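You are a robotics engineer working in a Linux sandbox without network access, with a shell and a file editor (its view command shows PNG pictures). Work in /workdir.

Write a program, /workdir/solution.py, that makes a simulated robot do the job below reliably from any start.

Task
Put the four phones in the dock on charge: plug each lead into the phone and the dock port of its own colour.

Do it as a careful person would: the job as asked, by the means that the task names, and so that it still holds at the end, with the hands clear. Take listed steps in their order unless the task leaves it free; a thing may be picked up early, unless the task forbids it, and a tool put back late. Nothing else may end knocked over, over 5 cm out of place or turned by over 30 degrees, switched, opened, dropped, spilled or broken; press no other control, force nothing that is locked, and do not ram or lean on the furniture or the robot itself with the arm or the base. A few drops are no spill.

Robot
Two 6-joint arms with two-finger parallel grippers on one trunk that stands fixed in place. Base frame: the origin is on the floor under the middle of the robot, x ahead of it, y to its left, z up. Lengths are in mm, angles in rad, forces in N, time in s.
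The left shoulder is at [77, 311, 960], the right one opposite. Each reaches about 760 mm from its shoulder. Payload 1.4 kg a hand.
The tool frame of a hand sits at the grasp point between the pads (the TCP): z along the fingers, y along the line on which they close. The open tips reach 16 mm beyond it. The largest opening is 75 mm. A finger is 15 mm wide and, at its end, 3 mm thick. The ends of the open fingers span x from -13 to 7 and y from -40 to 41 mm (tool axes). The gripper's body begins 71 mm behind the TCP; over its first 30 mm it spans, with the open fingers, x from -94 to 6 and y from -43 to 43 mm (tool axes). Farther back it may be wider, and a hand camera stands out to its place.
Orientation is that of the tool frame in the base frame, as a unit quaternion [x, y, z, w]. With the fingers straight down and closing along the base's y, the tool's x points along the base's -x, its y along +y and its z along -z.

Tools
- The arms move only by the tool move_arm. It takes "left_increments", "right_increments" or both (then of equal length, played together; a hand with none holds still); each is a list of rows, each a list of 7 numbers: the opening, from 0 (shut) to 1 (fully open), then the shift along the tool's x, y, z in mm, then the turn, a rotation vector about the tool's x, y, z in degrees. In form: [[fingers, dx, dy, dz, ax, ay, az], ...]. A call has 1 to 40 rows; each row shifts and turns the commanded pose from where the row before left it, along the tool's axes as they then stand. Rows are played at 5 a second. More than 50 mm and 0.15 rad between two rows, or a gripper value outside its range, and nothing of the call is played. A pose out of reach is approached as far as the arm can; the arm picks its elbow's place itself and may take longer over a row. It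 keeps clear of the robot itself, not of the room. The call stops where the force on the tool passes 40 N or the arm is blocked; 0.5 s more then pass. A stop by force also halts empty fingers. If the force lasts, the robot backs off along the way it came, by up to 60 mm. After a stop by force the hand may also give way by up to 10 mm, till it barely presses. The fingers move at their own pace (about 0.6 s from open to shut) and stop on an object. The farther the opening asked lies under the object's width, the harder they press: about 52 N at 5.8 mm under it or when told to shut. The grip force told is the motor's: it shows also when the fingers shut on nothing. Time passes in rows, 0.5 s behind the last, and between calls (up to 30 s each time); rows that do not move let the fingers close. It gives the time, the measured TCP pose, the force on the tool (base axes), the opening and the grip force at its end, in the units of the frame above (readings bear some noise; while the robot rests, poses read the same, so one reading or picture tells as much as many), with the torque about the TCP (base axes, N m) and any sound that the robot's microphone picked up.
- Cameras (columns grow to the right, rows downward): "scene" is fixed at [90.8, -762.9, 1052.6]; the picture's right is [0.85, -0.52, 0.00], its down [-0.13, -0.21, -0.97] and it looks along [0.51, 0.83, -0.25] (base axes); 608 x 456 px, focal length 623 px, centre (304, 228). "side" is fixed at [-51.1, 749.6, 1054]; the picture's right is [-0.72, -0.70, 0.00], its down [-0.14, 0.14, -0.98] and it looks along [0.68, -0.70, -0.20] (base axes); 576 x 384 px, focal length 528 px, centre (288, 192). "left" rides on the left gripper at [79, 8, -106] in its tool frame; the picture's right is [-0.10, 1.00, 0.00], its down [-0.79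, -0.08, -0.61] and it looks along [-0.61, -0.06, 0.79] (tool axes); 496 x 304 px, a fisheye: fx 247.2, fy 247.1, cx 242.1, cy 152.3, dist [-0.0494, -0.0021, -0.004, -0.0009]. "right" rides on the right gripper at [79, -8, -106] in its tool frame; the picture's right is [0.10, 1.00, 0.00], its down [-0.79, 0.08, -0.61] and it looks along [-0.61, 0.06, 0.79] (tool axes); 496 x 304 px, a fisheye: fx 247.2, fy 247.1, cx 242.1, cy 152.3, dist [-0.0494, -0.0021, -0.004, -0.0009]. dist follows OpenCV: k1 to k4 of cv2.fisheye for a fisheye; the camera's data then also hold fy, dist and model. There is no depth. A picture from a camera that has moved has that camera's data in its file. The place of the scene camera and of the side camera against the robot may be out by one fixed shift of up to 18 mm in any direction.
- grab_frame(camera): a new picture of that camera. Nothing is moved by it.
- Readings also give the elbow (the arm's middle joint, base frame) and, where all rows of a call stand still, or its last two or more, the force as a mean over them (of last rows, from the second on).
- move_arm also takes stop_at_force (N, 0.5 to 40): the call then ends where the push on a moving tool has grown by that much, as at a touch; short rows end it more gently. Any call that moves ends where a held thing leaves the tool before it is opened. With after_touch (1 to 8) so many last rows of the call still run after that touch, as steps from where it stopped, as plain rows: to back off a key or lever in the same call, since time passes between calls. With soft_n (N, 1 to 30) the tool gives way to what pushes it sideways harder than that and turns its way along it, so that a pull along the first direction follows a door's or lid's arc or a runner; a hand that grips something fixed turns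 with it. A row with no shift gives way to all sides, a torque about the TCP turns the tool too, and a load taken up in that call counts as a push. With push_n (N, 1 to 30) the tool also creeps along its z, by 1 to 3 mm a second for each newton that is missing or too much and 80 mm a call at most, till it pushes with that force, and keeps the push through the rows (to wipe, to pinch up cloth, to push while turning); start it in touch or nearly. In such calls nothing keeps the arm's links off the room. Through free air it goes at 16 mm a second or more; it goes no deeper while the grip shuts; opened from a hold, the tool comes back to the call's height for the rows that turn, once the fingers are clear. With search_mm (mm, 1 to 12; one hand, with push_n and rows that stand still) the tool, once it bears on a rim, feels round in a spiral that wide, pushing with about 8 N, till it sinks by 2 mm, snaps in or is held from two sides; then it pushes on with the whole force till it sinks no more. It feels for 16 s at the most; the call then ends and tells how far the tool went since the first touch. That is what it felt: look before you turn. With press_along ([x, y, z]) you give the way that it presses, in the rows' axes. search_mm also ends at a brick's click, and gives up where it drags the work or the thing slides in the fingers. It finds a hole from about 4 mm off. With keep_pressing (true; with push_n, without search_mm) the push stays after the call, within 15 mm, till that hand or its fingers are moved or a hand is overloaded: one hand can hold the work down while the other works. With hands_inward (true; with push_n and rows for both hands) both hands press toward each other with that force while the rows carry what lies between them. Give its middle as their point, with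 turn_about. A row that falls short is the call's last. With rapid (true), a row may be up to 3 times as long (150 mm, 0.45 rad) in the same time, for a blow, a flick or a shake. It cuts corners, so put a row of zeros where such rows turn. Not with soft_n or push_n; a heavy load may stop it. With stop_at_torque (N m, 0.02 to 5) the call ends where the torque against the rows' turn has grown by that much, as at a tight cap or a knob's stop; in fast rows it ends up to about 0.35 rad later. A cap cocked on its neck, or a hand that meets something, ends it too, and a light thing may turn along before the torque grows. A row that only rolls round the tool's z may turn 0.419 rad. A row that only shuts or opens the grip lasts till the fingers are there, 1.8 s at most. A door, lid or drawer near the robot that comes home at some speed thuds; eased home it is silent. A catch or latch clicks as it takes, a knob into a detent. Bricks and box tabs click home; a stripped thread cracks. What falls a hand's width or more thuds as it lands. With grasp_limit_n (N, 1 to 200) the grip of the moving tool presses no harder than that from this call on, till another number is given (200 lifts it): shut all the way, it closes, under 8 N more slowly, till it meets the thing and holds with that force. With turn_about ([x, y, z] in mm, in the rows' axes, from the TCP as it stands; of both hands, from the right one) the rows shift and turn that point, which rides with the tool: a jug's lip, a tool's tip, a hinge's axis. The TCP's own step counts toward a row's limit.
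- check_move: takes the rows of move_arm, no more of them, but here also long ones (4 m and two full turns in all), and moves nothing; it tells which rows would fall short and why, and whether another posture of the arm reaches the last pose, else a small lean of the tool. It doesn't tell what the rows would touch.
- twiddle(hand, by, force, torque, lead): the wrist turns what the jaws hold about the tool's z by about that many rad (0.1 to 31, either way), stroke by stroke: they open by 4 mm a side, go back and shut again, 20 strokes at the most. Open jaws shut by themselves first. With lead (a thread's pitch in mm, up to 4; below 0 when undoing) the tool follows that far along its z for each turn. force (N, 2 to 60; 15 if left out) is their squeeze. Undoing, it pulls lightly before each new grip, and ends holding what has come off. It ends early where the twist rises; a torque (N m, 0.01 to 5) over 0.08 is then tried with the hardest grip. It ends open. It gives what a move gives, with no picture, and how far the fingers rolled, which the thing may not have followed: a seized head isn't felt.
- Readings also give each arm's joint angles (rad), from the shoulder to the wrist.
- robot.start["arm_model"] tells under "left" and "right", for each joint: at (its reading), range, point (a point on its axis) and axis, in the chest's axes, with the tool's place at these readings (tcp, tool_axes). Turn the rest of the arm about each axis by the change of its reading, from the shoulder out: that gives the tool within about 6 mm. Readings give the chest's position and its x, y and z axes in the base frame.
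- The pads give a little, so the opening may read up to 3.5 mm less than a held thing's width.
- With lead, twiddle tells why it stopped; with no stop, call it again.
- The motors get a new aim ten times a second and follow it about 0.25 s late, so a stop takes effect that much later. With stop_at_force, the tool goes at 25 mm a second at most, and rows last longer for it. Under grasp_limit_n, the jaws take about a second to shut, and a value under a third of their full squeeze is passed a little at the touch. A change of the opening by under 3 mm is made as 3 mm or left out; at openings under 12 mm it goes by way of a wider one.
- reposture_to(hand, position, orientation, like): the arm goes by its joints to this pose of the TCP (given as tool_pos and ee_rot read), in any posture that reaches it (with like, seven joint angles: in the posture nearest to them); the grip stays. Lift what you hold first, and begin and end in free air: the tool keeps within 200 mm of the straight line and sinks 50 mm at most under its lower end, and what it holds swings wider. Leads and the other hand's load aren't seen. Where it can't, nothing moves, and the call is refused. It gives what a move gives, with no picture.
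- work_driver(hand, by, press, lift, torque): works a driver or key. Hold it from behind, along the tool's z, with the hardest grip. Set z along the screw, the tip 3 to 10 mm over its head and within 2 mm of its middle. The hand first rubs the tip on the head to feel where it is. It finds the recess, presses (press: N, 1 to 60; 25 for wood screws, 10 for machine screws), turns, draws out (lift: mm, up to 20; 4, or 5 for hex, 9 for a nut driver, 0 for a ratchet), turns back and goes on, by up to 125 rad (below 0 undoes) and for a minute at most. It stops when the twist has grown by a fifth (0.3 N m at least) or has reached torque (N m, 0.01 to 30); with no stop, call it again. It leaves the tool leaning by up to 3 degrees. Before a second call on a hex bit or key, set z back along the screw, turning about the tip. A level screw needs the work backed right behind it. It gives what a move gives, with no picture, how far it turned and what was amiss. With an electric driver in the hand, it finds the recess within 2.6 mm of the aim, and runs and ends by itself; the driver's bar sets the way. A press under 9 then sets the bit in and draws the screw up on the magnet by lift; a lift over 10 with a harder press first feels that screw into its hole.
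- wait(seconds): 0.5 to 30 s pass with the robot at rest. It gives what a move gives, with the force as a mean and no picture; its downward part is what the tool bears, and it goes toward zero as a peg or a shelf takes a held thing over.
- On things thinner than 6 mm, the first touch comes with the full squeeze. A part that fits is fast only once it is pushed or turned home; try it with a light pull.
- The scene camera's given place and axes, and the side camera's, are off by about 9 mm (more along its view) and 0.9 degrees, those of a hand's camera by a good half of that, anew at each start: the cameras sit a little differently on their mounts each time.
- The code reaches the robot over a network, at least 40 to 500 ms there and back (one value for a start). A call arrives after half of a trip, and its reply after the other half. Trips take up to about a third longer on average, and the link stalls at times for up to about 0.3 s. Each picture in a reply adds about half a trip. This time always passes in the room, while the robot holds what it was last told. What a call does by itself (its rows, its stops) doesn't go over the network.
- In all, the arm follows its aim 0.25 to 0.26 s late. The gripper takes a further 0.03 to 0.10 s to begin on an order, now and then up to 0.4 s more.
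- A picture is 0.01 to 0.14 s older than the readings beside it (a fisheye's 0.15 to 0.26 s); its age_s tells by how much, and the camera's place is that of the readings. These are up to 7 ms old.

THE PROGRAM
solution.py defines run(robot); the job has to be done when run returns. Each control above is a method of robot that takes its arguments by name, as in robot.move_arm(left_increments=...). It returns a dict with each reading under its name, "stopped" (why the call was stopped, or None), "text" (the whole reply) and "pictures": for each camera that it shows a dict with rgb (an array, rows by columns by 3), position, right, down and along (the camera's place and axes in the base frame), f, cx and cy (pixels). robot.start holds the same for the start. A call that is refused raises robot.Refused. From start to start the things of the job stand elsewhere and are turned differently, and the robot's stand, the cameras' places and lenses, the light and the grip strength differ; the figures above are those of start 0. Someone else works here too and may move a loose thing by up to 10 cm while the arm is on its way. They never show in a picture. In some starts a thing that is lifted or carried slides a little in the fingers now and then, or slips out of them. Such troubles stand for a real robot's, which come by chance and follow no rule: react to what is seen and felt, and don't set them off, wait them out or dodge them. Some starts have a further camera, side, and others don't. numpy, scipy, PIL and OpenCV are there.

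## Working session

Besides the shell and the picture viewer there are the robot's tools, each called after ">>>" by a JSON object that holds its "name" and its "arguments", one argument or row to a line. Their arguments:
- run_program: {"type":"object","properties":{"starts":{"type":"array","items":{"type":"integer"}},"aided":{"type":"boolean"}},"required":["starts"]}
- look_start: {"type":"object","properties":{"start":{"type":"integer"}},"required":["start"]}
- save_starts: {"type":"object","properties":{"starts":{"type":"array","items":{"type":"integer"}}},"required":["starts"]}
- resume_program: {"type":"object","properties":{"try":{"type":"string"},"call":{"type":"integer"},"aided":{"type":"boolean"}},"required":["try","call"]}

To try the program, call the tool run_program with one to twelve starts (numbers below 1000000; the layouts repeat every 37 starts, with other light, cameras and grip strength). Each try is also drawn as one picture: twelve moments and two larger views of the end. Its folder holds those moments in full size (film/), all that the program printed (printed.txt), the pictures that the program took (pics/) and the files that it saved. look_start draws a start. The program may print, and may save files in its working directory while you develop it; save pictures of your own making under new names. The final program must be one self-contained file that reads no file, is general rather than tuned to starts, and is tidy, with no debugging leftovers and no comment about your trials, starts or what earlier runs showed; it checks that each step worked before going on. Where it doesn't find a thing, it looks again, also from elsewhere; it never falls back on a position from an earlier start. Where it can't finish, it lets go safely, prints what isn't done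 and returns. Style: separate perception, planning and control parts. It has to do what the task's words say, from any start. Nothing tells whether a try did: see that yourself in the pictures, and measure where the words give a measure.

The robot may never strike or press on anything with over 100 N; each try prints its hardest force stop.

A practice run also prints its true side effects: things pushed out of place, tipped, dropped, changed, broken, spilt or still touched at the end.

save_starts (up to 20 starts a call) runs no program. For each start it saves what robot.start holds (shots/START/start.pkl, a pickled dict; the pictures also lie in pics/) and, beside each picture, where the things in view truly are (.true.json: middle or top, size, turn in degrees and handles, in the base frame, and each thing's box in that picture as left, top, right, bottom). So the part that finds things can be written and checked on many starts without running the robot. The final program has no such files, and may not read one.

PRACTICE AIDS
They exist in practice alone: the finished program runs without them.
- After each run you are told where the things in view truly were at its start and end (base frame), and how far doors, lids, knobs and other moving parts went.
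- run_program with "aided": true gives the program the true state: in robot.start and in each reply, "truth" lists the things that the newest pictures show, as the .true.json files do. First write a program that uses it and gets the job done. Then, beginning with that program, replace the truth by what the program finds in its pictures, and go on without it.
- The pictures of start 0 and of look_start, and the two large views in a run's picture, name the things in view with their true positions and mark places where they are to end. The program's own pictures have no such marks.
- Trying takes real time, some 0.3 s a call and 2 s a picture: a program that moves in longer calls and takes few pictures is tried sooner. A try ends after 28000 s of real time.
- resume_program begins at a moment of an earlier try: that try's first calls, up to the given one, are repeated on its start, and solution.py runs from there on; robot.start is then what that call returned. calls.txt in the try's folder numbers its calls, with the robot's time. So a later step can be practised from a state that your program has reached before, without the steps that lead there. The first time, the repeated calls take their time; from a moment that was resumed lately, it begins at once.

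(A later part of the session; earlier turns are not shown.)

View /workdir/v/a1.png

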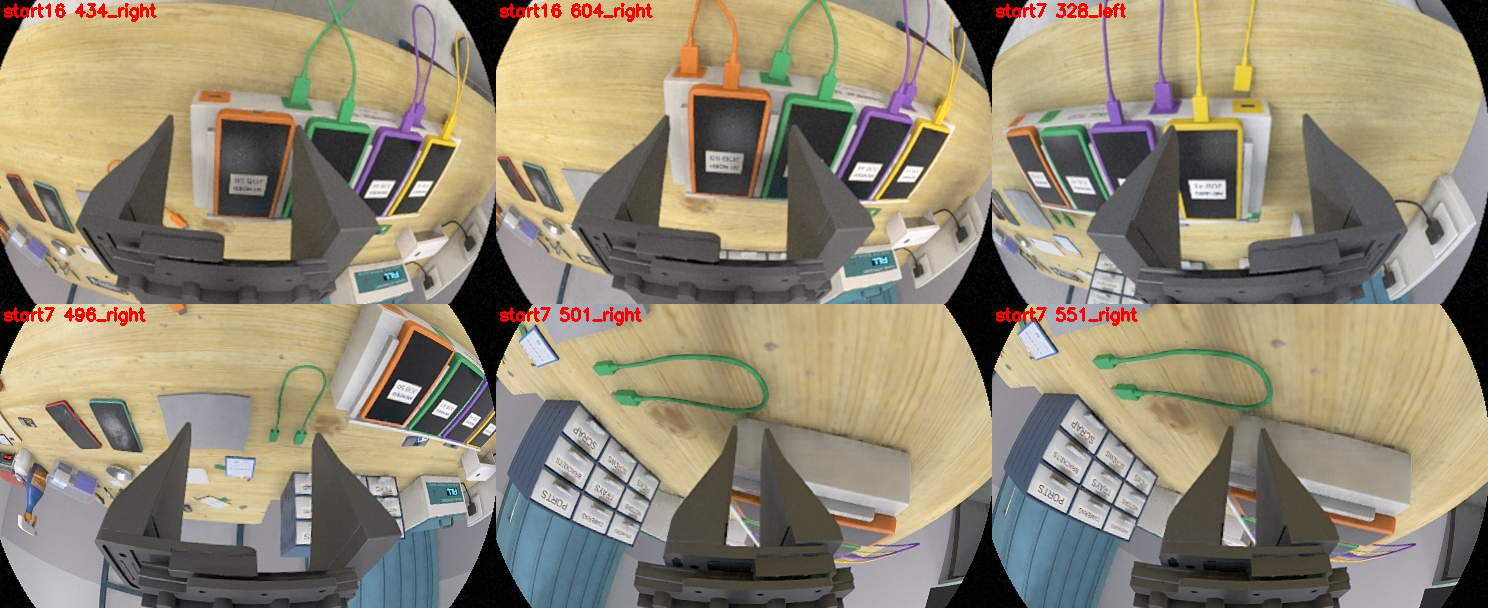

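```bash
cd /workdir; wc -l src/*; cat src/a_head.py src/b_perception.py
```

```text
  144 src/a_head.py
  468 src/b_perception.py
  141 src/c_model.py
  284 src/d_planning.py
  438 src/e_control.py
  239 src/f_job.py
 1714 total
"""Put the four phones in the dock on charge.

Each lead goes with its wide plug into the dock port of its colour and with its slim plug
into the phone of its colour. All fine work is guided by the hand cameras.

Lengths are in mm, forces in N and turns in degrees (joint angles in rad). Unless said
otherwise, poses are in the dock frame: its origin lies on the bench under the middle of the
dock's front, x points into the dock, y to the left and z up.
"""
import contextlib
import copy
import functools
import itertools
import re
from collections import namedtuple

import cv2
import numpy as np
from scipy.ndimage import gaussian_filter1d, maximum_filter
from scipy.optimize import least_squares
from scipy.spatial.transform import Rotation

# ======================================================================================
# Shapes of the things and of the hand
# ======================================================================================

# The body of a plug and the length of its metal tip.
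PlugShape = namedtuple("PlugShape", "name length width height tip")
WIDE = PlugShape("wide", 26.0, 16.0, 9.0, 9.0)
SLIM = PlugShape("slim", 23.0, 13.0, 8.0, 7.0)
PLUG_ROUNDING = 1.0

COLOURS = ("yellow", "purple", "green", "orange")
BENCH_HEIGHT = 720.0
DOCK_DEPTH, DOCK_HALF_WIDTH, DOCK_TOP = 144.0, 185.0, 58.0
# Lowest and highest corners of the dock's body and of the phones on it.
DOCK_BOXES = [((0, -DOCK_HALF_WIDTH, 0), (DOCK_DEPTH, DOCK_HALF_WIDTH, 44)), ((0, -170, 0), (DOCK_DEPTH, 170, DOCK_TOP))]
RAILS_Y, RAIL_TOP = (164.0, 82.0, 0.0, -82.0, -164.0), 54.0
DOCK_PORTS_Y, DOCK_PORT_Z = (164.0, 82.0, -82.0, -164.0), 22.0
PHONE_PORTS_Y, PHONE_PORT_Z = (123.0, 41.0, -41.0, -123.0), 51.0

FULL_OPENING = 75.0
# The corner of the fingertips on the camera's side, in the tool frame. A "hand pose" has its
# origin there and the tool's axes.
TIP_CORNER = np.array([7.0, 0.0, 16.0])
# Sections of a finger in the hand frame: z, x of its far edge, thickness.
FINGER_SECTIONS = np.array([[0, -11, 3], [-16, -23, 6], [-36, -42, 17], [-56, -67, 29], [-74, -101, 38]], float)

X_AXIS, Y_AXIS, Z_AXIS = np.eye(3)


class Trouble(Exception):
    """A step did not work out."""


# ======================================================================================
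# Geometry
# ======================================================================================

def frame(rotation=None, origin=(0.0, 0.0, 0.0)):
    pose = np.eye(4)
    if rotation is not None:
        pose[:3, :3] = rotation
    pose[:3, 3] = origin
    return pose


def invert(pose):
    return frame(pose[:3, :3].T, -pose[:3, :3].T @ pose[:3, 3])


def carry(pose, points):
    return np.asarray(points, float) @ pose[:3, :3].T + pose[:3, 3]


def twist(vector):
    """The pose of a shift and a rotation vector."""
    return frame(cv2.Rodrigues(np.radians(np.asarray(vector[3:], float)))[0], vector[:3])


def untwist(pose):
    return np.r_[pose[:3, 3], Rotation.from_matrix(pose[:3, :3]).as_rotvec(degrees=True)]


def level(x, y, z, yaw=0.0):
    return twist([x, y, z, 0, 0, yaw])


def shifted(pose, by):
    return frame(pose[:3, :3], pose[:3, 3] + by)


def apart(pose, other):
    return float(np.linalg.norm(pose[:3, 3] - other[:3, 3]))


def heading(pose):
    """The yaw of a plug or of a hand, read from its y axis."""
    return float(np.degrees(np.arctan2(-pose[0, 1], pose[1, 1])))


def at_height(pose, height):
    return shifted(pose, (0, 0, height - pose[2, 3]))


def flat(pose, height=0.0):
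    """A level pose with the place and the heading of this one."""
    return level(*pose[:2, 3], height, heading(pose))


def hand_at(site, tilt, roll=0.0):
    """Fingers down at a level site, leaning back by tilt so that the camera looks along its x."""
    return site @ twist([0, 0, 0, roll, 0, 0]) @ twist([0, 0, 0, 0, 180 - tilt, 0])


def hand_pose(point, yaw, tilt):
    return hand_at(level(*point, yaw), tilt)


def unit(vectors):
    return vectors / (np.linalg.norm(vectors, axis=-1, keepdims=True) + 1e-9)


def rotation_of(columns):
    u, _, vt = np.linalg.svd(np.array(columns, float).T)
    return u @ vt


def in_sight(points, eye, boxes):
    """Which points can be seen from eye past the boxes."""
    seen = np.ones(points.shape[:-1], bool)
    for low, high in boxes:
        near, far = ((np.asarray(corner) + margin - eye) / (points - eye + 1e-9) for corner, margin in ((low, -2), (high, 2)))
        seen &= np.minimum(near, far).max(axis=-1) > np.minimum(1, np.maximum(near, far).min(axis=-1))
    return seen


def port_pose(slot, shape):
    """The pose of a plug that is home in its port."""
    if shape is WIDE:
        return level(0, DOCK_PORTS_Y[slot], DOCK_PORT_Z)
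    return level(0, PHONE_PORTS_Y[slot], PHONE_PORT_Z)


# ======================================================================================
# Perception
# ======================================================================================

# Spans of (log(R/G), log(B/G)) from glare to shade: the four colours, then grey, wood and other things around.
HUE_SPANS = np.array([[[0.17, -0.92], [0.2, -2.1]], [[0.22, 0.5], [0.55, 0.95]], [[-0.58, -0.36], [-1.2, -0.58]],
                      [[0.48, -0.52], [0.72, -1.25]], [[0, 0], [0.17, -0.56]], [[-0.15, -0.5], [0, -0.6]],
                      [[-0.55, 0.08], [-0.4, 0.6]], [[0.55, 0], [1.5, 0]]], np.float32)
HUES = HUE_SPANS.mean(axis=1)
DARK = -1

# Points on the edges of a model, with the way out of its paint, the way along the edge and the
# index of the paint's colour (or DARK).
Outline = namedtuple("Outline", "points outward along paint")
Fit = namedtuple("Fit", "values pose information inliers share snugness")


def join(outlines):
    return Outline(*(np.concatenate(parts) for parts in zip(*outlines)))


def select(outline, keep):
    return Outline(*(part[keep] for part in outline))


def edge(start, end, places, outward, paint):
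    start, end = np.asarray(start, float), np.asarray(end, float)
    count = len(places)
    return Outline(start + np.outer(places, end - start), np.tile(outward, (count, 1)).astype(float),
                   np.tile(unit(end - start), (count, 1)), np.full(count, paint))


def rectangle(middle, half_u, half_v, counts, paint, hole=False):
    """The outline of a painted rectangle, or of a rectangular hole in paint."""
    sides = []
    for across, along, count in ((half_v, half_u, counts[0]), (half_u, half_v, counts[1])):
        places = np.linspace(0.14, 0.86, count) if count > 1 else [0.5]
        for side in (across, -across):
            sides.append(edge(middle + side - along, middle + side + along, places,
                              unit(-side if hole else side), paint))
    return join(sides)


def dock_outline(paints, eye, plug_boxes):
    """The coloured squares on the dock's front, the ports and the screens, as far as seen from eye."""
    front, top = [], []
    for slot, paint in enumerate(paints):
        port, phone_port = port_pose(slot, WIDE)[:3, 3], port_pose(slot, SLIM)[:3, 3]
        front += [rectangle(port - 0.8 * Z_AXIS, 15 * Y_AXIS, 14.65 * Z_AXIS, (8, 8), paint),
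                  rectangle(port, 7.05 * Y_AXIS, 3.25 * Z_AXIS, (5, 1), paint, hole=True),
                  rectangle(phone_port, 5.5 * Y_AXIS, 2.2 * Z_AXIS, (4, 2), paint, hole=True)]
        screen = np.array([69.8, phone_port[1], DOCK_TOP])
        top.append(rectangle(screen, 63.7 * X_AXIS, 30.5 * Y_AXIS, (14, 6), paint, hole=True))
    outline = join([select(face, unit(eye - face.points) @ normal > 0.14)
                    for face, normal in ((join(front), -X_AXIS), (join(top), Z_AXIS))])
    return select(outline, in_sight(outline.points, eye, plug_boxes))


def fingertip_outline(opening):
    """The fingertips as the hand's own camera sees them, in the hand frame."""
    parts = []
    for side in (1, -1):
        corners = np.array([[0, 5.6, -16], [0, 2.75, 0], [0, 0, 0], [-11, 0, -0.2], [-23, 0, -13.6]])
        corners[:, 1] = side * (corners[:, 1] + opening / 2)
        places = (np.linspace(0.05, 0.88, 8), (0.35, 0.5, 0.65), np.linspace(0.25, 0.9, 4), np.linspace(0.15, 0.95, 6))
        outwards = (side * Y_AXIS, Z_AXIS, -side * Y_AXIS, -side * Y_AXIS)
        parts += [edge(a, b, p, o, DARK) for a, b, p, o in zip(corners, corners[1:], places, outwards)]
    return join(parts)


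def plug_outline(shape, paint, eye):
    """The silhouette of a plug's body from eye, less what its cord hides.

    The plug frame has its origin where the metal tip leaves the body, and x along the tip.
    """
    half = np.array([shape.length, shape.width, shape.height]) / 2 - PLUG_ROUNDING
    middle = np.array([-shape.length / 2, 0, 0])
    parts = []
    for axis, count in enumerate((7, 9, 4)):
        along = np.eye(3)[axis]
        for signs in itertools.product((1, -1), repeat=2):
            corner = np.insert(np.array(signs, float), axis, 0.0)
            centre = middle + corner * half
            normal = unit(np.cross(along, eye - centre))
            normal *= np.sign(normal @ corner)
            if np.all(normal * corner >= 0):
                rim, reach = centre + PLUG_ROUNDING * normal, along * (half[axis] - 0.8)
                parts.append(edge(rim - reach, rim + reach, np.linspace(0, 1, count), normal, paint))
    outline = join(parts)
    cord = np.outer(-shape.length - np.arange(0, 22, 2.0), X_AXIS) - eye
    sights = unit(outline.points - eye)
    misses = np.linalg.norm(np.cross(sights[:, None], cord[None]), axis=2)
    return select(outline, (misses > np.interp(np.arange(11), (0, 5), (4.2, 3.3))).all(axis=1))


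class Picture:
    """A picture of a hand camera, with its lens and a map of how like each colour it is."""

    def __init__(self, data):
        self.rgb = data["rgb"].astype(np.float32)
        self.focal = np.array([data["f"], data.get("fy", data["f"])])
        self.centre = np.array([data["cx"], data["cy"]])
        self.lens = np.r_[np.array(data["dist"])[::-1], 1.0]
        self.read_pose = frame(rotation_of([data["right"], data["down"], data["along"]]), data["position"])
        smooth = cv2.GaussianBlur(self.rgb, (0, 0), 0.7) + 3
        self.hue = np.log(smooth[..., [0, 2]] / smooth[..., 1:2])
        offset, span = self.hue[:, :, None] - HUE_SPANS[:, 0], HUE_SPANS[:, 1] - HUE_SPANS[:, 0]
        offset -= np.clip((offset * span).sum(axis=-1) / (span ** 2).sum(axis=-1), 0, 1)[..., None] * span
        distance = (offset ** 2).sum(axis=-1) / (2 * 0.14 ** 2)
        weight = np.exp(distance.min(axis=-1, keepdims=True) - distance)
        self.brightness = smooth.max(axis=-1)
        lit = (cv2.GaussianBlur(self.brightness, (0, 0), 1.5) > 12).astype(np.float32)
        self.visible = cv2.erode(lit, np.ones((7, 7), np.uint8), borderValue=0)
        self.likeness = (weight / weight.sum(axis=-1, keepdims=True))[..., :4] * lit[..., None]

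    def project(self, points):
        radius = np.hypot(points[..., 0], points[..., 1]) + 1e-9
        angle = np.arctan2(radius, points[..., 2])
        bent = np.where(angle < 1.45, angle * np.polyval(self.lens, angle ** 2), 9.0)
        return points[..., :2] * (bent / radius)[..., None] * self.focal + self.centre

    @staticmethod
    def sample(image, pixels):
        flat = pixels.reshape(-1, 2).astype(np.float32)
        grid = np.vstack([flat, np.zeros((-len(flat) % 512, 2), np.float32)]).reshape(-1, 512, 2)
        values = cv2.remap(image, grid, None, cv2.INTER_LINEAR).reshape(-1, *image.shape[2:])
        return values[:len(flat)].reshape(pixels.shape[:-1] + image.shape[2:])

    def hide(self, points):
        """Take what a body with these corners covers out of the visible part."""
        hull = cv2.convexHull(np.rint(self.project(points)).astype(np.int32))
        cv2.fillConvexPoly(self.visible, hull, 0.0)
        cv2.polylines(self.visible, [hull], True, 0.0, 3)

    def hide_fingers(self, hand_in_camera, opening):
        for side in (1, -1):
            rings = [[[x, side * (opening / 2 + y), z] for x, y in ((0, 0), (0, thick), (far, 0), (far / 2, thick))]
                     for z, far, thick in FINGER_SECTIONS]
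            for low, high in zip(rings, rings[1:]):
                self.hide(carry(hand_in_camera, low + high))


def find_edges(picture, pose, outline, reach, masked, on_bench):
    """Search across each point of an outline for its edge, up to reach pixels either way.

    Returns the places found, the directions of search and which of them can be trusted.
    """
    pixels = picture.project(carry(pose, outline.points))
    along = unit(picture.project(carry(pose, outline.points + outline.along)) - pixels)
    across = np.c_[along[:, 1], -along[:, 0]]
    scale = ((picture.project(carry(pose, outline.points + outline.outward)) - pixels) * across).sum(axis=1)
    across *= np.sign(scale)[:, None]
    steps = np.arange(-reach - 3, reach + 3.01, 0.5)
    line = pixels[:, None] + steps[:, None] * across[:, None]
    rgb = sum(picture.sample(picture.rgb, line + 0.8 * k * along[:, None]) for k in (-1, 0, 1)) / 3
    change = 2 * gaussian_filter1d(rgb, 1.2, axis=1, order=1)
    contrast = np.linalg.norm(change - 0.6 * change.mean(axis=2, keepdims=True), axis=2)
    inner, outer = slice(2, -10), slice(10, -2)
    if DARK in outline.paint:
        light = rgb.max(axis=2)
        fitting = 1.0 * (light[:, outer] > 1.4 * light[:, inner]) * (light[:, inner] < 110)
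    else:
        likeness = np.take_along_axis(picture.sample(picture.likeness, line), outline.paint[:, None, None], 2)[..., 0]
        colour = np.linalg.norm(rgb - rgb.mean(axis=2, keepdims=True), axis=2) * likeness
        fitting = np.where((likeness[:, inner] > 0.3) & (colour[:, outer] < 0.6 * colour[:, inner]), 1.0, 0.25 * (reach <= 2))
        if on_bench:
            hue = picture.sample(picture.hue, line)
            gain = ((hue[:, inner] - hue[:, outer]) * unit(HUES[outline.paint, None] - hue[:, outer])).sum(axis=2)
            plain = picture.sample(picture.likeness, line)[:, outer].sum(axis=2) < 0.3
            fitting = np.maximum(fitting, plain * np.clip((gain - 0.06) / 0.25, 0, 1))
    fitting *= (contrast[:, 6:-6] >= contrast[:, 5:-7]) & (contrast[:, 6:-6] > contrast[:, 7:-5])
    score = fitting * contrast[:, 6:-6] * np.exp(-0.5 * (steps[6:-6] / (0.8 * reach)) ** 2)
    rows, best = np.arange(len(pixels)), score.argmax(axis=1) + 6
    before, peak, after = contrast[rows, best - 1], contrast[rows, best], contrast[rows, best + 1]
    offset = steps[best] + 0.25 * np.clip((before - after) / np.minimum(before - 2 * peak + after, -1e-6), -2, 2)
    seen = np.abs(scale) > 0.25
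    if masked:
        seen &= picture.sample(picture.visible, pixels) > 0.99
    return pixels + offset[:, None] * across, across, seen & (score.max(axis=1) > 1.2), seen


def fit_outline(picture, outline, place, spread, start=None, reaches=(3, 2, 1.5), masked=True):
< truncated lines 335-357 >
...g(spread ** -2), weighted @ error / 2 + values / spread ** 2)
    errors, count = np.abs(misfit(values)) * noise, max(1, seen.sum())
    inliers = int((errors < 0.7).sum())
    return Fit(values, place(values), information, inliers, inliers / count, np.exp(-2 * errors ** 2).sum() / count)


def find_camera_mount(pictures, given_mount):
    """Where the camera truly sits on the hand, from pictures of the wide open fingers."""
    outline = fingertip_outline(FULL_OPENING)
    lateral = np.arange(-15, 15.1, 1.5)
    shifts = np.array(list(itertools.product(lateral, lateral, np.arange(-27, 27.1, 3))))
    to_camera = invert(given_mount)
    rim = carry(to_camera, outline.points)[None] - shifts[:, None]
    outward = 1.3 * outline.outward @ to_camera[:3, :3].T
    lens = pictures[0]
    inside, outside = lens.project(rim - outward), lens.project(rim + outward)
    score = 0
    for picture in pictures:
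        light = np.log(picture.brightness + 10)
        score = score + np.clip(picture.sample(light, outside) - picture.sample(light, inside), -0.3, 0.7).sum(axis=1)
    start = np.r_[shifts[score.argmax()], 0, 0, 0]
    fits = [fit_outline(picture, outline, lambda v: invert(given_mount @ twist(v)), [8, 8, 15, 0.4, 0.4, 0.4],
                        start, masked=False) for picture in pictures]
    best = max(fit.share for fit in fits)
    good = [fit.values for fit in fits if fit.share > 0.8 * best]
    return given_mount @ twist(np.median(good, axis=0)) if best > 0.8 else None


def dock_marks():
    """Points that show the colour of a slot (positive weight) or must not: x, y, z, slot, weight."""
    marks = []
    for slot, (port_y, phone_y) in enumerate(zip(DOCK_PORTS_Y, PHONE_PORTS_Y)):
        marks += [(0, port_y + y, DOCK_PORT_Z + z, slot, 1.0) for y in (-10, 10) for z in (-9, 8)]
        marks += [(0, port_y + y, DOCK_PORT_Z + z, slot, -0.7) for y, z in ((-24, 0), (24, 0), (0, -23))]
        marks += [(0, phone_y + y, PHONE_PORT_Z + 1, slot, 1.0) for y in (-26, -14, 14, 26)]
        marks += [(x, phone_y + y, DOCK_TOP - 1, slot, 0.7) for x in (20, 55, 90, 125) for y in (-33.5, 33.5)]
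        marks += [(x, phone_y + y, DOCK_TOP, slot, -0.7) for x in (22, 110) for y in (-16, 16)]
    return np.array(marks, float)


def score_dock_poses(picture, poses, blur):
    """For each pose of the dock in the camera, how well each slot shows each colour."""
    marks = dock_marks()
    points = np.einsum("kij,nj->kni", poses[:, :3, :3], marks[:, :3]) + poses[:, None, :3, 3]
    shown = picture.sample(cv2.GaussianBlur(picture.likeness, (0, 0), blur), picture.project(points))
    return (shown * marks[:, 4, None].astype(np.float32)).reshape(len(poses), 4, -1, 4).sum(axis=2)


def search_dock(picture, camera):
    """Search the bench for the dock. Returns its pose in camera's frame of reference and the
    colours of its slots from left to right, or None."""
    orders = np.array(list(itertools.permutations(range(4))))
    to_camera = invert(camera)
    best, spans = np.array([470.0, 0.0, BENCH_HEIGHT, 0.0]), ((220, 7), (330, 7), (0, 1), (24, 6))
    for blur in (3.0, 1.5, 0.8):
        grid = best + np.array(list(itertools.product(*(np.arange(-s, s + 0.1, step) for s, step in spans))))
        turns = Rotation.from_rotvec(np.outer(grid[:, 3], Z_AXIS), degrees=True).as_matrix()
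        poses = np.tile(np.eye(4), (len(grid), 1, 1))
        poses[:, :3, :3], poses[:, :3, 3] = turns, grid[:, :3]
        shown = np.concatenate([score_dock_poses(picture, to_camera @ part, blur)
                                for part in np.array_split(poses, 1 + len(poses) // 4000)])
        totals = shown[:, np.arange(4), orders].sum(axis=2)
        index, order = np.unravel_index(totals.argmax(), totals.shape)
        best, spans = grid[index], ((18, 3), (18, 3), (18, 6), (6, 1.5))
    if totals.max() < 14 or np.sort(shown[index, np.arange(4), orders[order]])[1] < 1.5:
        return None
    return level(*best), tuple(orders[order])


def fit_dock(picture, hand, mount, doubt, paints, plug_boxes):
    """Fit the dock's edges; the values are the correction of the expected hand pose, whose
    covariance is doubt."""
    outline = dock_outline(paints, (hand @ mount)[:3, 3], plug_boxes)
    if len(outline.points) < 30:
        return None
    spread = 2 * np.sqrt(np.diag(doubt)) + 0.3

    def place(values):
        return invert(hand @ twist(values) @ mount)

    fit = fit_outline(picture, outline, place, spread)
    start, scatter = np.zeros(6), np.linalg.cholesky(doubt + 1e-4 * np.eye(6))
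    if fit.share < 0.75:
        random = np.random.default_rng(0)
        for size, blur in ((1.3, 3.0), (0.5, 1.5), (0.2, 0.8)):
            trials = start + size * random.normal(size=(1500, 6)) @ scatter.T
            shown = score_dock_poses(picture, np.array([place(trial) for trial in trials]), blur)
            start = trials[shown[:, np.arange(4), paints].sum(axis=1).argmax()]
        fit = max(fit, fit_outline(picture, outline, place, spread, start, (5, 3, 2, 1.5)), key=lambda f: f.inliers)
    return fit if fit.share > 0.58 and fit.inliers > 35 else None


def fit_plug(picture, camera, shape, paint, pose, spread, reaches=(3, 2, 1.5), with_front=True):
    """Fit a plug's silhouette near an expected pose. Returns the fit and the pose found."""
    centre = frame(origin=(-shape.length / 2, 0, 0))

    def outline(eye):
        edges = plug_outline(shape, paint, eye)
        return select(edges, with_front | (edges.points[:, 0] < -3))

    fit = fit_outline(picture, outline, lambda v: invert(camera) @ pose @ centre @ twist(v) @ invert(centre),
                      spread, reaches=reaches)
    return fit, camera @ fit.pose


class BenchMap:
    """A picture's colours laid out on the bench at the height of a lying plug, 1 mm a cell.

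    What the fingers or the given boxes hide is left out.
    """

    def __init__(self, picture, camera, boxes, middle, radius):
        self.corner = np.asarray(middle[:2], float) - radius
        x, y = np.meshgrid(*(self.corner[:, None] + np.arange(2 * radius + 1)))
        cells, eye = np.dstack([x, y, np.full_like(x, 4.5)]), camera[:3, 3]
        pixels = picture.project(carry(invert(camera), cells))
        seen = (picture.sample(picture.visible, pixels) > 0.99) & (np.hypot(x - eye[0], y - eye[1]) < 2.2 * eye[2])
        self.seen = (seen & in_sight(cells, eye, boxes)).astype(np.float32)
        self.likeness = picture.sample(picture.likeness, pixels) * self.seen[..., None]

    def at(self, points):
        return Picture.sample(self.likeness, np.asarray(points)[..., :2] - self.corner)

    def share_seen(self, points):
        return Picture.sample(self.seen, np.asarray(points)[..., :2] - self.corner).mean()

    def plug_candidates(self, paint, count):
        """The most plug-like places of a colour: the body's middle and its yaw."""
        x, y = np.meshgrid(*[np.arange(-24, 25.0)] * 2)
        yaws = np.arange(-180, 180, 7.5)
        image = np.ascontiguousarray(self.likeness[..., paint])
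        scores = []
        for yaw in np.radians(yaws):
            along, across = x * np.cos(yaw) + y * np.sin(yaw), y * np.cos(yaw) - x * np.sin(yaw)
            body = (np.abs(along) < 11) & (np.abs(across) < 5.5)
            neck = (np.abs(along + 18) < 4) & (np.abs(across) < 2)
            shoulders = (np.abs(along + 19) < 3) & (np.abs(np.abs(across) - 6) < 1.5)
            ahead = (np.abs(along - 19.5) < 2.5) & (np.abs(across) < 7)
            sides = []
            for side in (1, -1):
                flank = (np.abs(along) < 12) & (np.abs(across - 11.5 * side) < 2)
                parts = (1, body), (0.4, neck), (-0.3, shoulders), (-0.7, flank), (-0.5, ahead)
                kernel = sum(weight * part / part.sum() for weight, part in parts).astype(np.float32)
                sides.append(cv2.filter2D(image, -1, kernel, borderType=cv2.BORDER_CONSTANT))
            # The lead's other plug may lie against one side.
            scores.append(0.7 * np.maximum(*sides) + 0.3 * np.minimum(*sides))
        score = np.max(scores, axis=0)
        peaks = np.argwhere((score == maximum_filter(score, 15)) & (score > 0.55))
        peaks = sorted(peaks, key=lambda peak: -score[tuple(peak)])[:count]
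        return [(self.corner + (column, row), yaws[np.argmax([s[row, column] for s in scores])]) for row, column in peaks]

    def follow_cord(self, paint, plug, shape):
        """Poses along the cord from a plug's rear, 5 mm apart, each with x towards the plug."""
        bends = np.array([0, -5, 5, -10, 10, -18, 18, -28, 28])
        point, yaw, sites = carry(plug, [-shape.length - 8, 0, 0])[:2], heading(plug), []
        for _ in range(26):
            ways = -np.c_[np.cos(np.radians(yaw + bends)), np.sin(np.radians(yaw + bends))]
            shown = np.sqrt(self.at(point + ways[:, None] * np.arange(3, 16, 2)[:, None])[..., paint]).mean(axis=1)
            best = np.argmax(shown - 0.002 * np.abs(bends))
            point, yaw = point + 5 * ways[best], yaw + bends[best]
            sites.append(level(*point, 0, yaw))
        return sites

    def cord_near(self, paint, site):
        """The pose of the cord next to an expected one, or None."""
        trials = [site @ level(0, y, 0, yaw) for y in np.arange(-16, 16.1, 1) for yaw in np.arange(-30, 31, 5)]
        strips = np.array([[[x, y, 0] for x in range(-12, 13, 2)] for y in (0, -1, 1, -6, 6)])
        scores = [self.at(carry(trial, strips))[..., paint].mean(axis=1) @ (0.4, 0.3, 0.3, -0.5, -0.5) for trial in trials]
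        return trials[np.argmax(scores)] if max(scores) > 0.25 else None


# A plug seen lying on the bench, with the map that it was found on.
Lying = namedtuple("Lying", "shape paint pose quality bench")


def coincide(plug, other):
    """Whether two sightings are of the same body."""
    middles = [carry(seen.pose, -seen.shape.length / 2 * X_AXIS) for seen in (plug, other)]
    return np.linalg.norm((middles[0] - middles[1])[:2]) < 12


def find_plugs(picture, camera, bench, paint, shapes):
    """The plugs of one lead that a picture shows lying on the bench, by shape."""
    found = []
    for place, yaw in bench.plug_candidates(paint, 4):
        for shape in shapes:
            pose = level(*place, shape.height / 2, yaw) @ level(shape.length / 2, 0, 0)
            fit, pose = fit_plug(picture, camera, shape, paint, pose, [8, 8, 1.5, 2, 2, 15], (5, 3, 2, 1.5))
            rim = carry(pose, [[x, y, 0] for x in (-shape.length - 3, 2) for y in (-3, 3)])
            neck = bench.at(carry(pose, [[-shape.length - 4, 0, 0]]))[0, paint]
            tip = picture.sample(picture.likeness, picture.project(carry(fit.pose, [[3.5, 0, shape.height / 2]])))[0, paint]
            if fit.share > 0.5 and fit.inliers >= 10 and bench.share_seen(rim) > 0.7 and neck > 0.3:
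                found.append(Lying(shape, paint, pose, fit.snugness - abs(fit.values[2]) / 20 - 0.4 * tip, bench))
    readings = [()] + [(plug,) for plug in found] + [
        pair for pair in itertools.combinations(found, 2)
        if pair[0].shape is not pair[1].shape and not coincide(*pair)]
    best = max(readings, key=lambda plugs: sum(plug.quality - 0.37 for plug in plugs))
    return {plug.shape: plug for plug in best}


def refine_plug(picture, camera, shape, paint, pose):
    """The pose of a plug that lies at a known height near an expected one, or None."""
    fits = [fit_plug(picture, camera, shape, paint, pose @ level(x, y, 0), [4, 4, 0.3, 1, 1, 4], (5, 3, 2, 1.5))
            for x, y in ((0, 0), (-7, 0), (7, 0), (0, 5), (0, -5), (-7, 5), (-7, -5))]
    fit, pose = max(fits, key=lambda entry: entry[0].inliers)
    return pose if fit.share > 0.45 and fit.inliers >= 10 else None


def paint_shown(picture, camera, shape, paint, pose):
    """How much of its colour shows on the rear half of a plug that is expected to have this pose."""
    rear = [[x - shape.length, y, shape.height / 2] for x in (1.5, 5, 9) for y in (-3.5, 0, 3.5)]
    return picture.sample(picture.likeness, picture.project(carry(invert(camera) @ pose, rear)))[:, paint].mean()


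def find_held_plug(picture, mount, shape, paint, held):
    """The pose of a plug between the pads (in the hand frame), or None if it does not show.

    It was taken as held, but may have slid or tipped since. That shows in three edges: its tint
    begins at the bottom of its rear and ends at the front of its top, and the light changes
    between these two faces.
    """
    eye = carry(invert(held), mount[:3, 3])
    pivot = frame(origin=(13 - shape.length, 0, 0))
    across = unit(np.cross(Y_AXIS, eye - pivot[:3, 3]))
    offsets = np.arange(-9, 9.01, 0.1)
    tint, top = picture.hue @ unit(HUES[paint]).astype(np.float32), shape.height / 2 - 0.3
    corners = np.array([[0.3 - shape.length, 0, -top], [0.3 - shape.length, 0, top], [-1.4, 0, top]])

    def step_in(image, corner, shares):
        line = corner + np.outer(shares, shape.width * Y_AXIS)
        pixels = picture.project(carry(invert(mount) @ held, line + offsets[:, None, None] * across))
        return 10 * gaussian_filter1d(picture.sample(image, pixels).mean(axis=1), 4, order=1)

    flanks, middle = np.array([-0.38, -0.32, -0.26, 0.26, 0.32, 0.38]), np.linspace(-0.33, 0.33, 9)
    steps = (np.minimum(step_in(tint, corners[0], flanks), 0.3),
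             np.minimum(np.abs(step_in(np.log(picture.brightness + 5), corners[1], flanks)), 0.25),
             -2 * step_in(tint, corners[2], middle))
    best = (0, None, None)
    for pitch in np.arange(-30, 30.1, 0.5):
        tipped = pivot @ twist([0, 0, 0, 0, pitch, 0]) @ invert(pivot)
        bottom, rear, front = (np.interp(offsets + moved, offsets, step) for moved, step in zip((carry(tipped, corners) - corners) @ across, steps))
        likely = 0.3 * np.exp(-(pitch / 5) ** 2 - (offsets / 1.5) ** 2) - (pitch / 50) ** 2
        score = (bottom + rear + front + likely) * (front > 0.2)
        if score.max() > best[0]:
            best = score.max(), pitch, offsets[score.argmax()] + (carry(tipped, corners[2]) - corners[2]) @ across
    if best[1] is None:
        return None
    tipped = pivot @ twist([0, 0, 0, 0, best[1] * np.clip(abs(best[1]) / 3 - 1, 0, 1), 0]) @ invert(pivot)
    return held @ shifted(tipped, (best[2] - (carry(tipped, corners[2]) - corners[2]) @ across) * across)


def find_seated_plug(picture, camera, shape, paint, port):
    """How far a plug stands out of its port, or None if it does not show there.

    Its front is left out of the fit, since the port around it has the same colour.
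    """
    fits = [fit_plug(picture, camera, shape, paint, port @ level(-out, 0, 0), [4, 0.4, 0.3, 0.4, 1, 0.7], with_front=False)
            for out in (0, shape.tip / 2, shape.tip)]
    fit, pose = max(fits, key=lambda entry: entry[0].inliers)
    if fit.share < 0.45 or fit.inliers < 9 or paint_shown(picture, camera, shape, paint, pose) < 0.5:
        return None
    return port[0, 3] - pose[0, 3]
```

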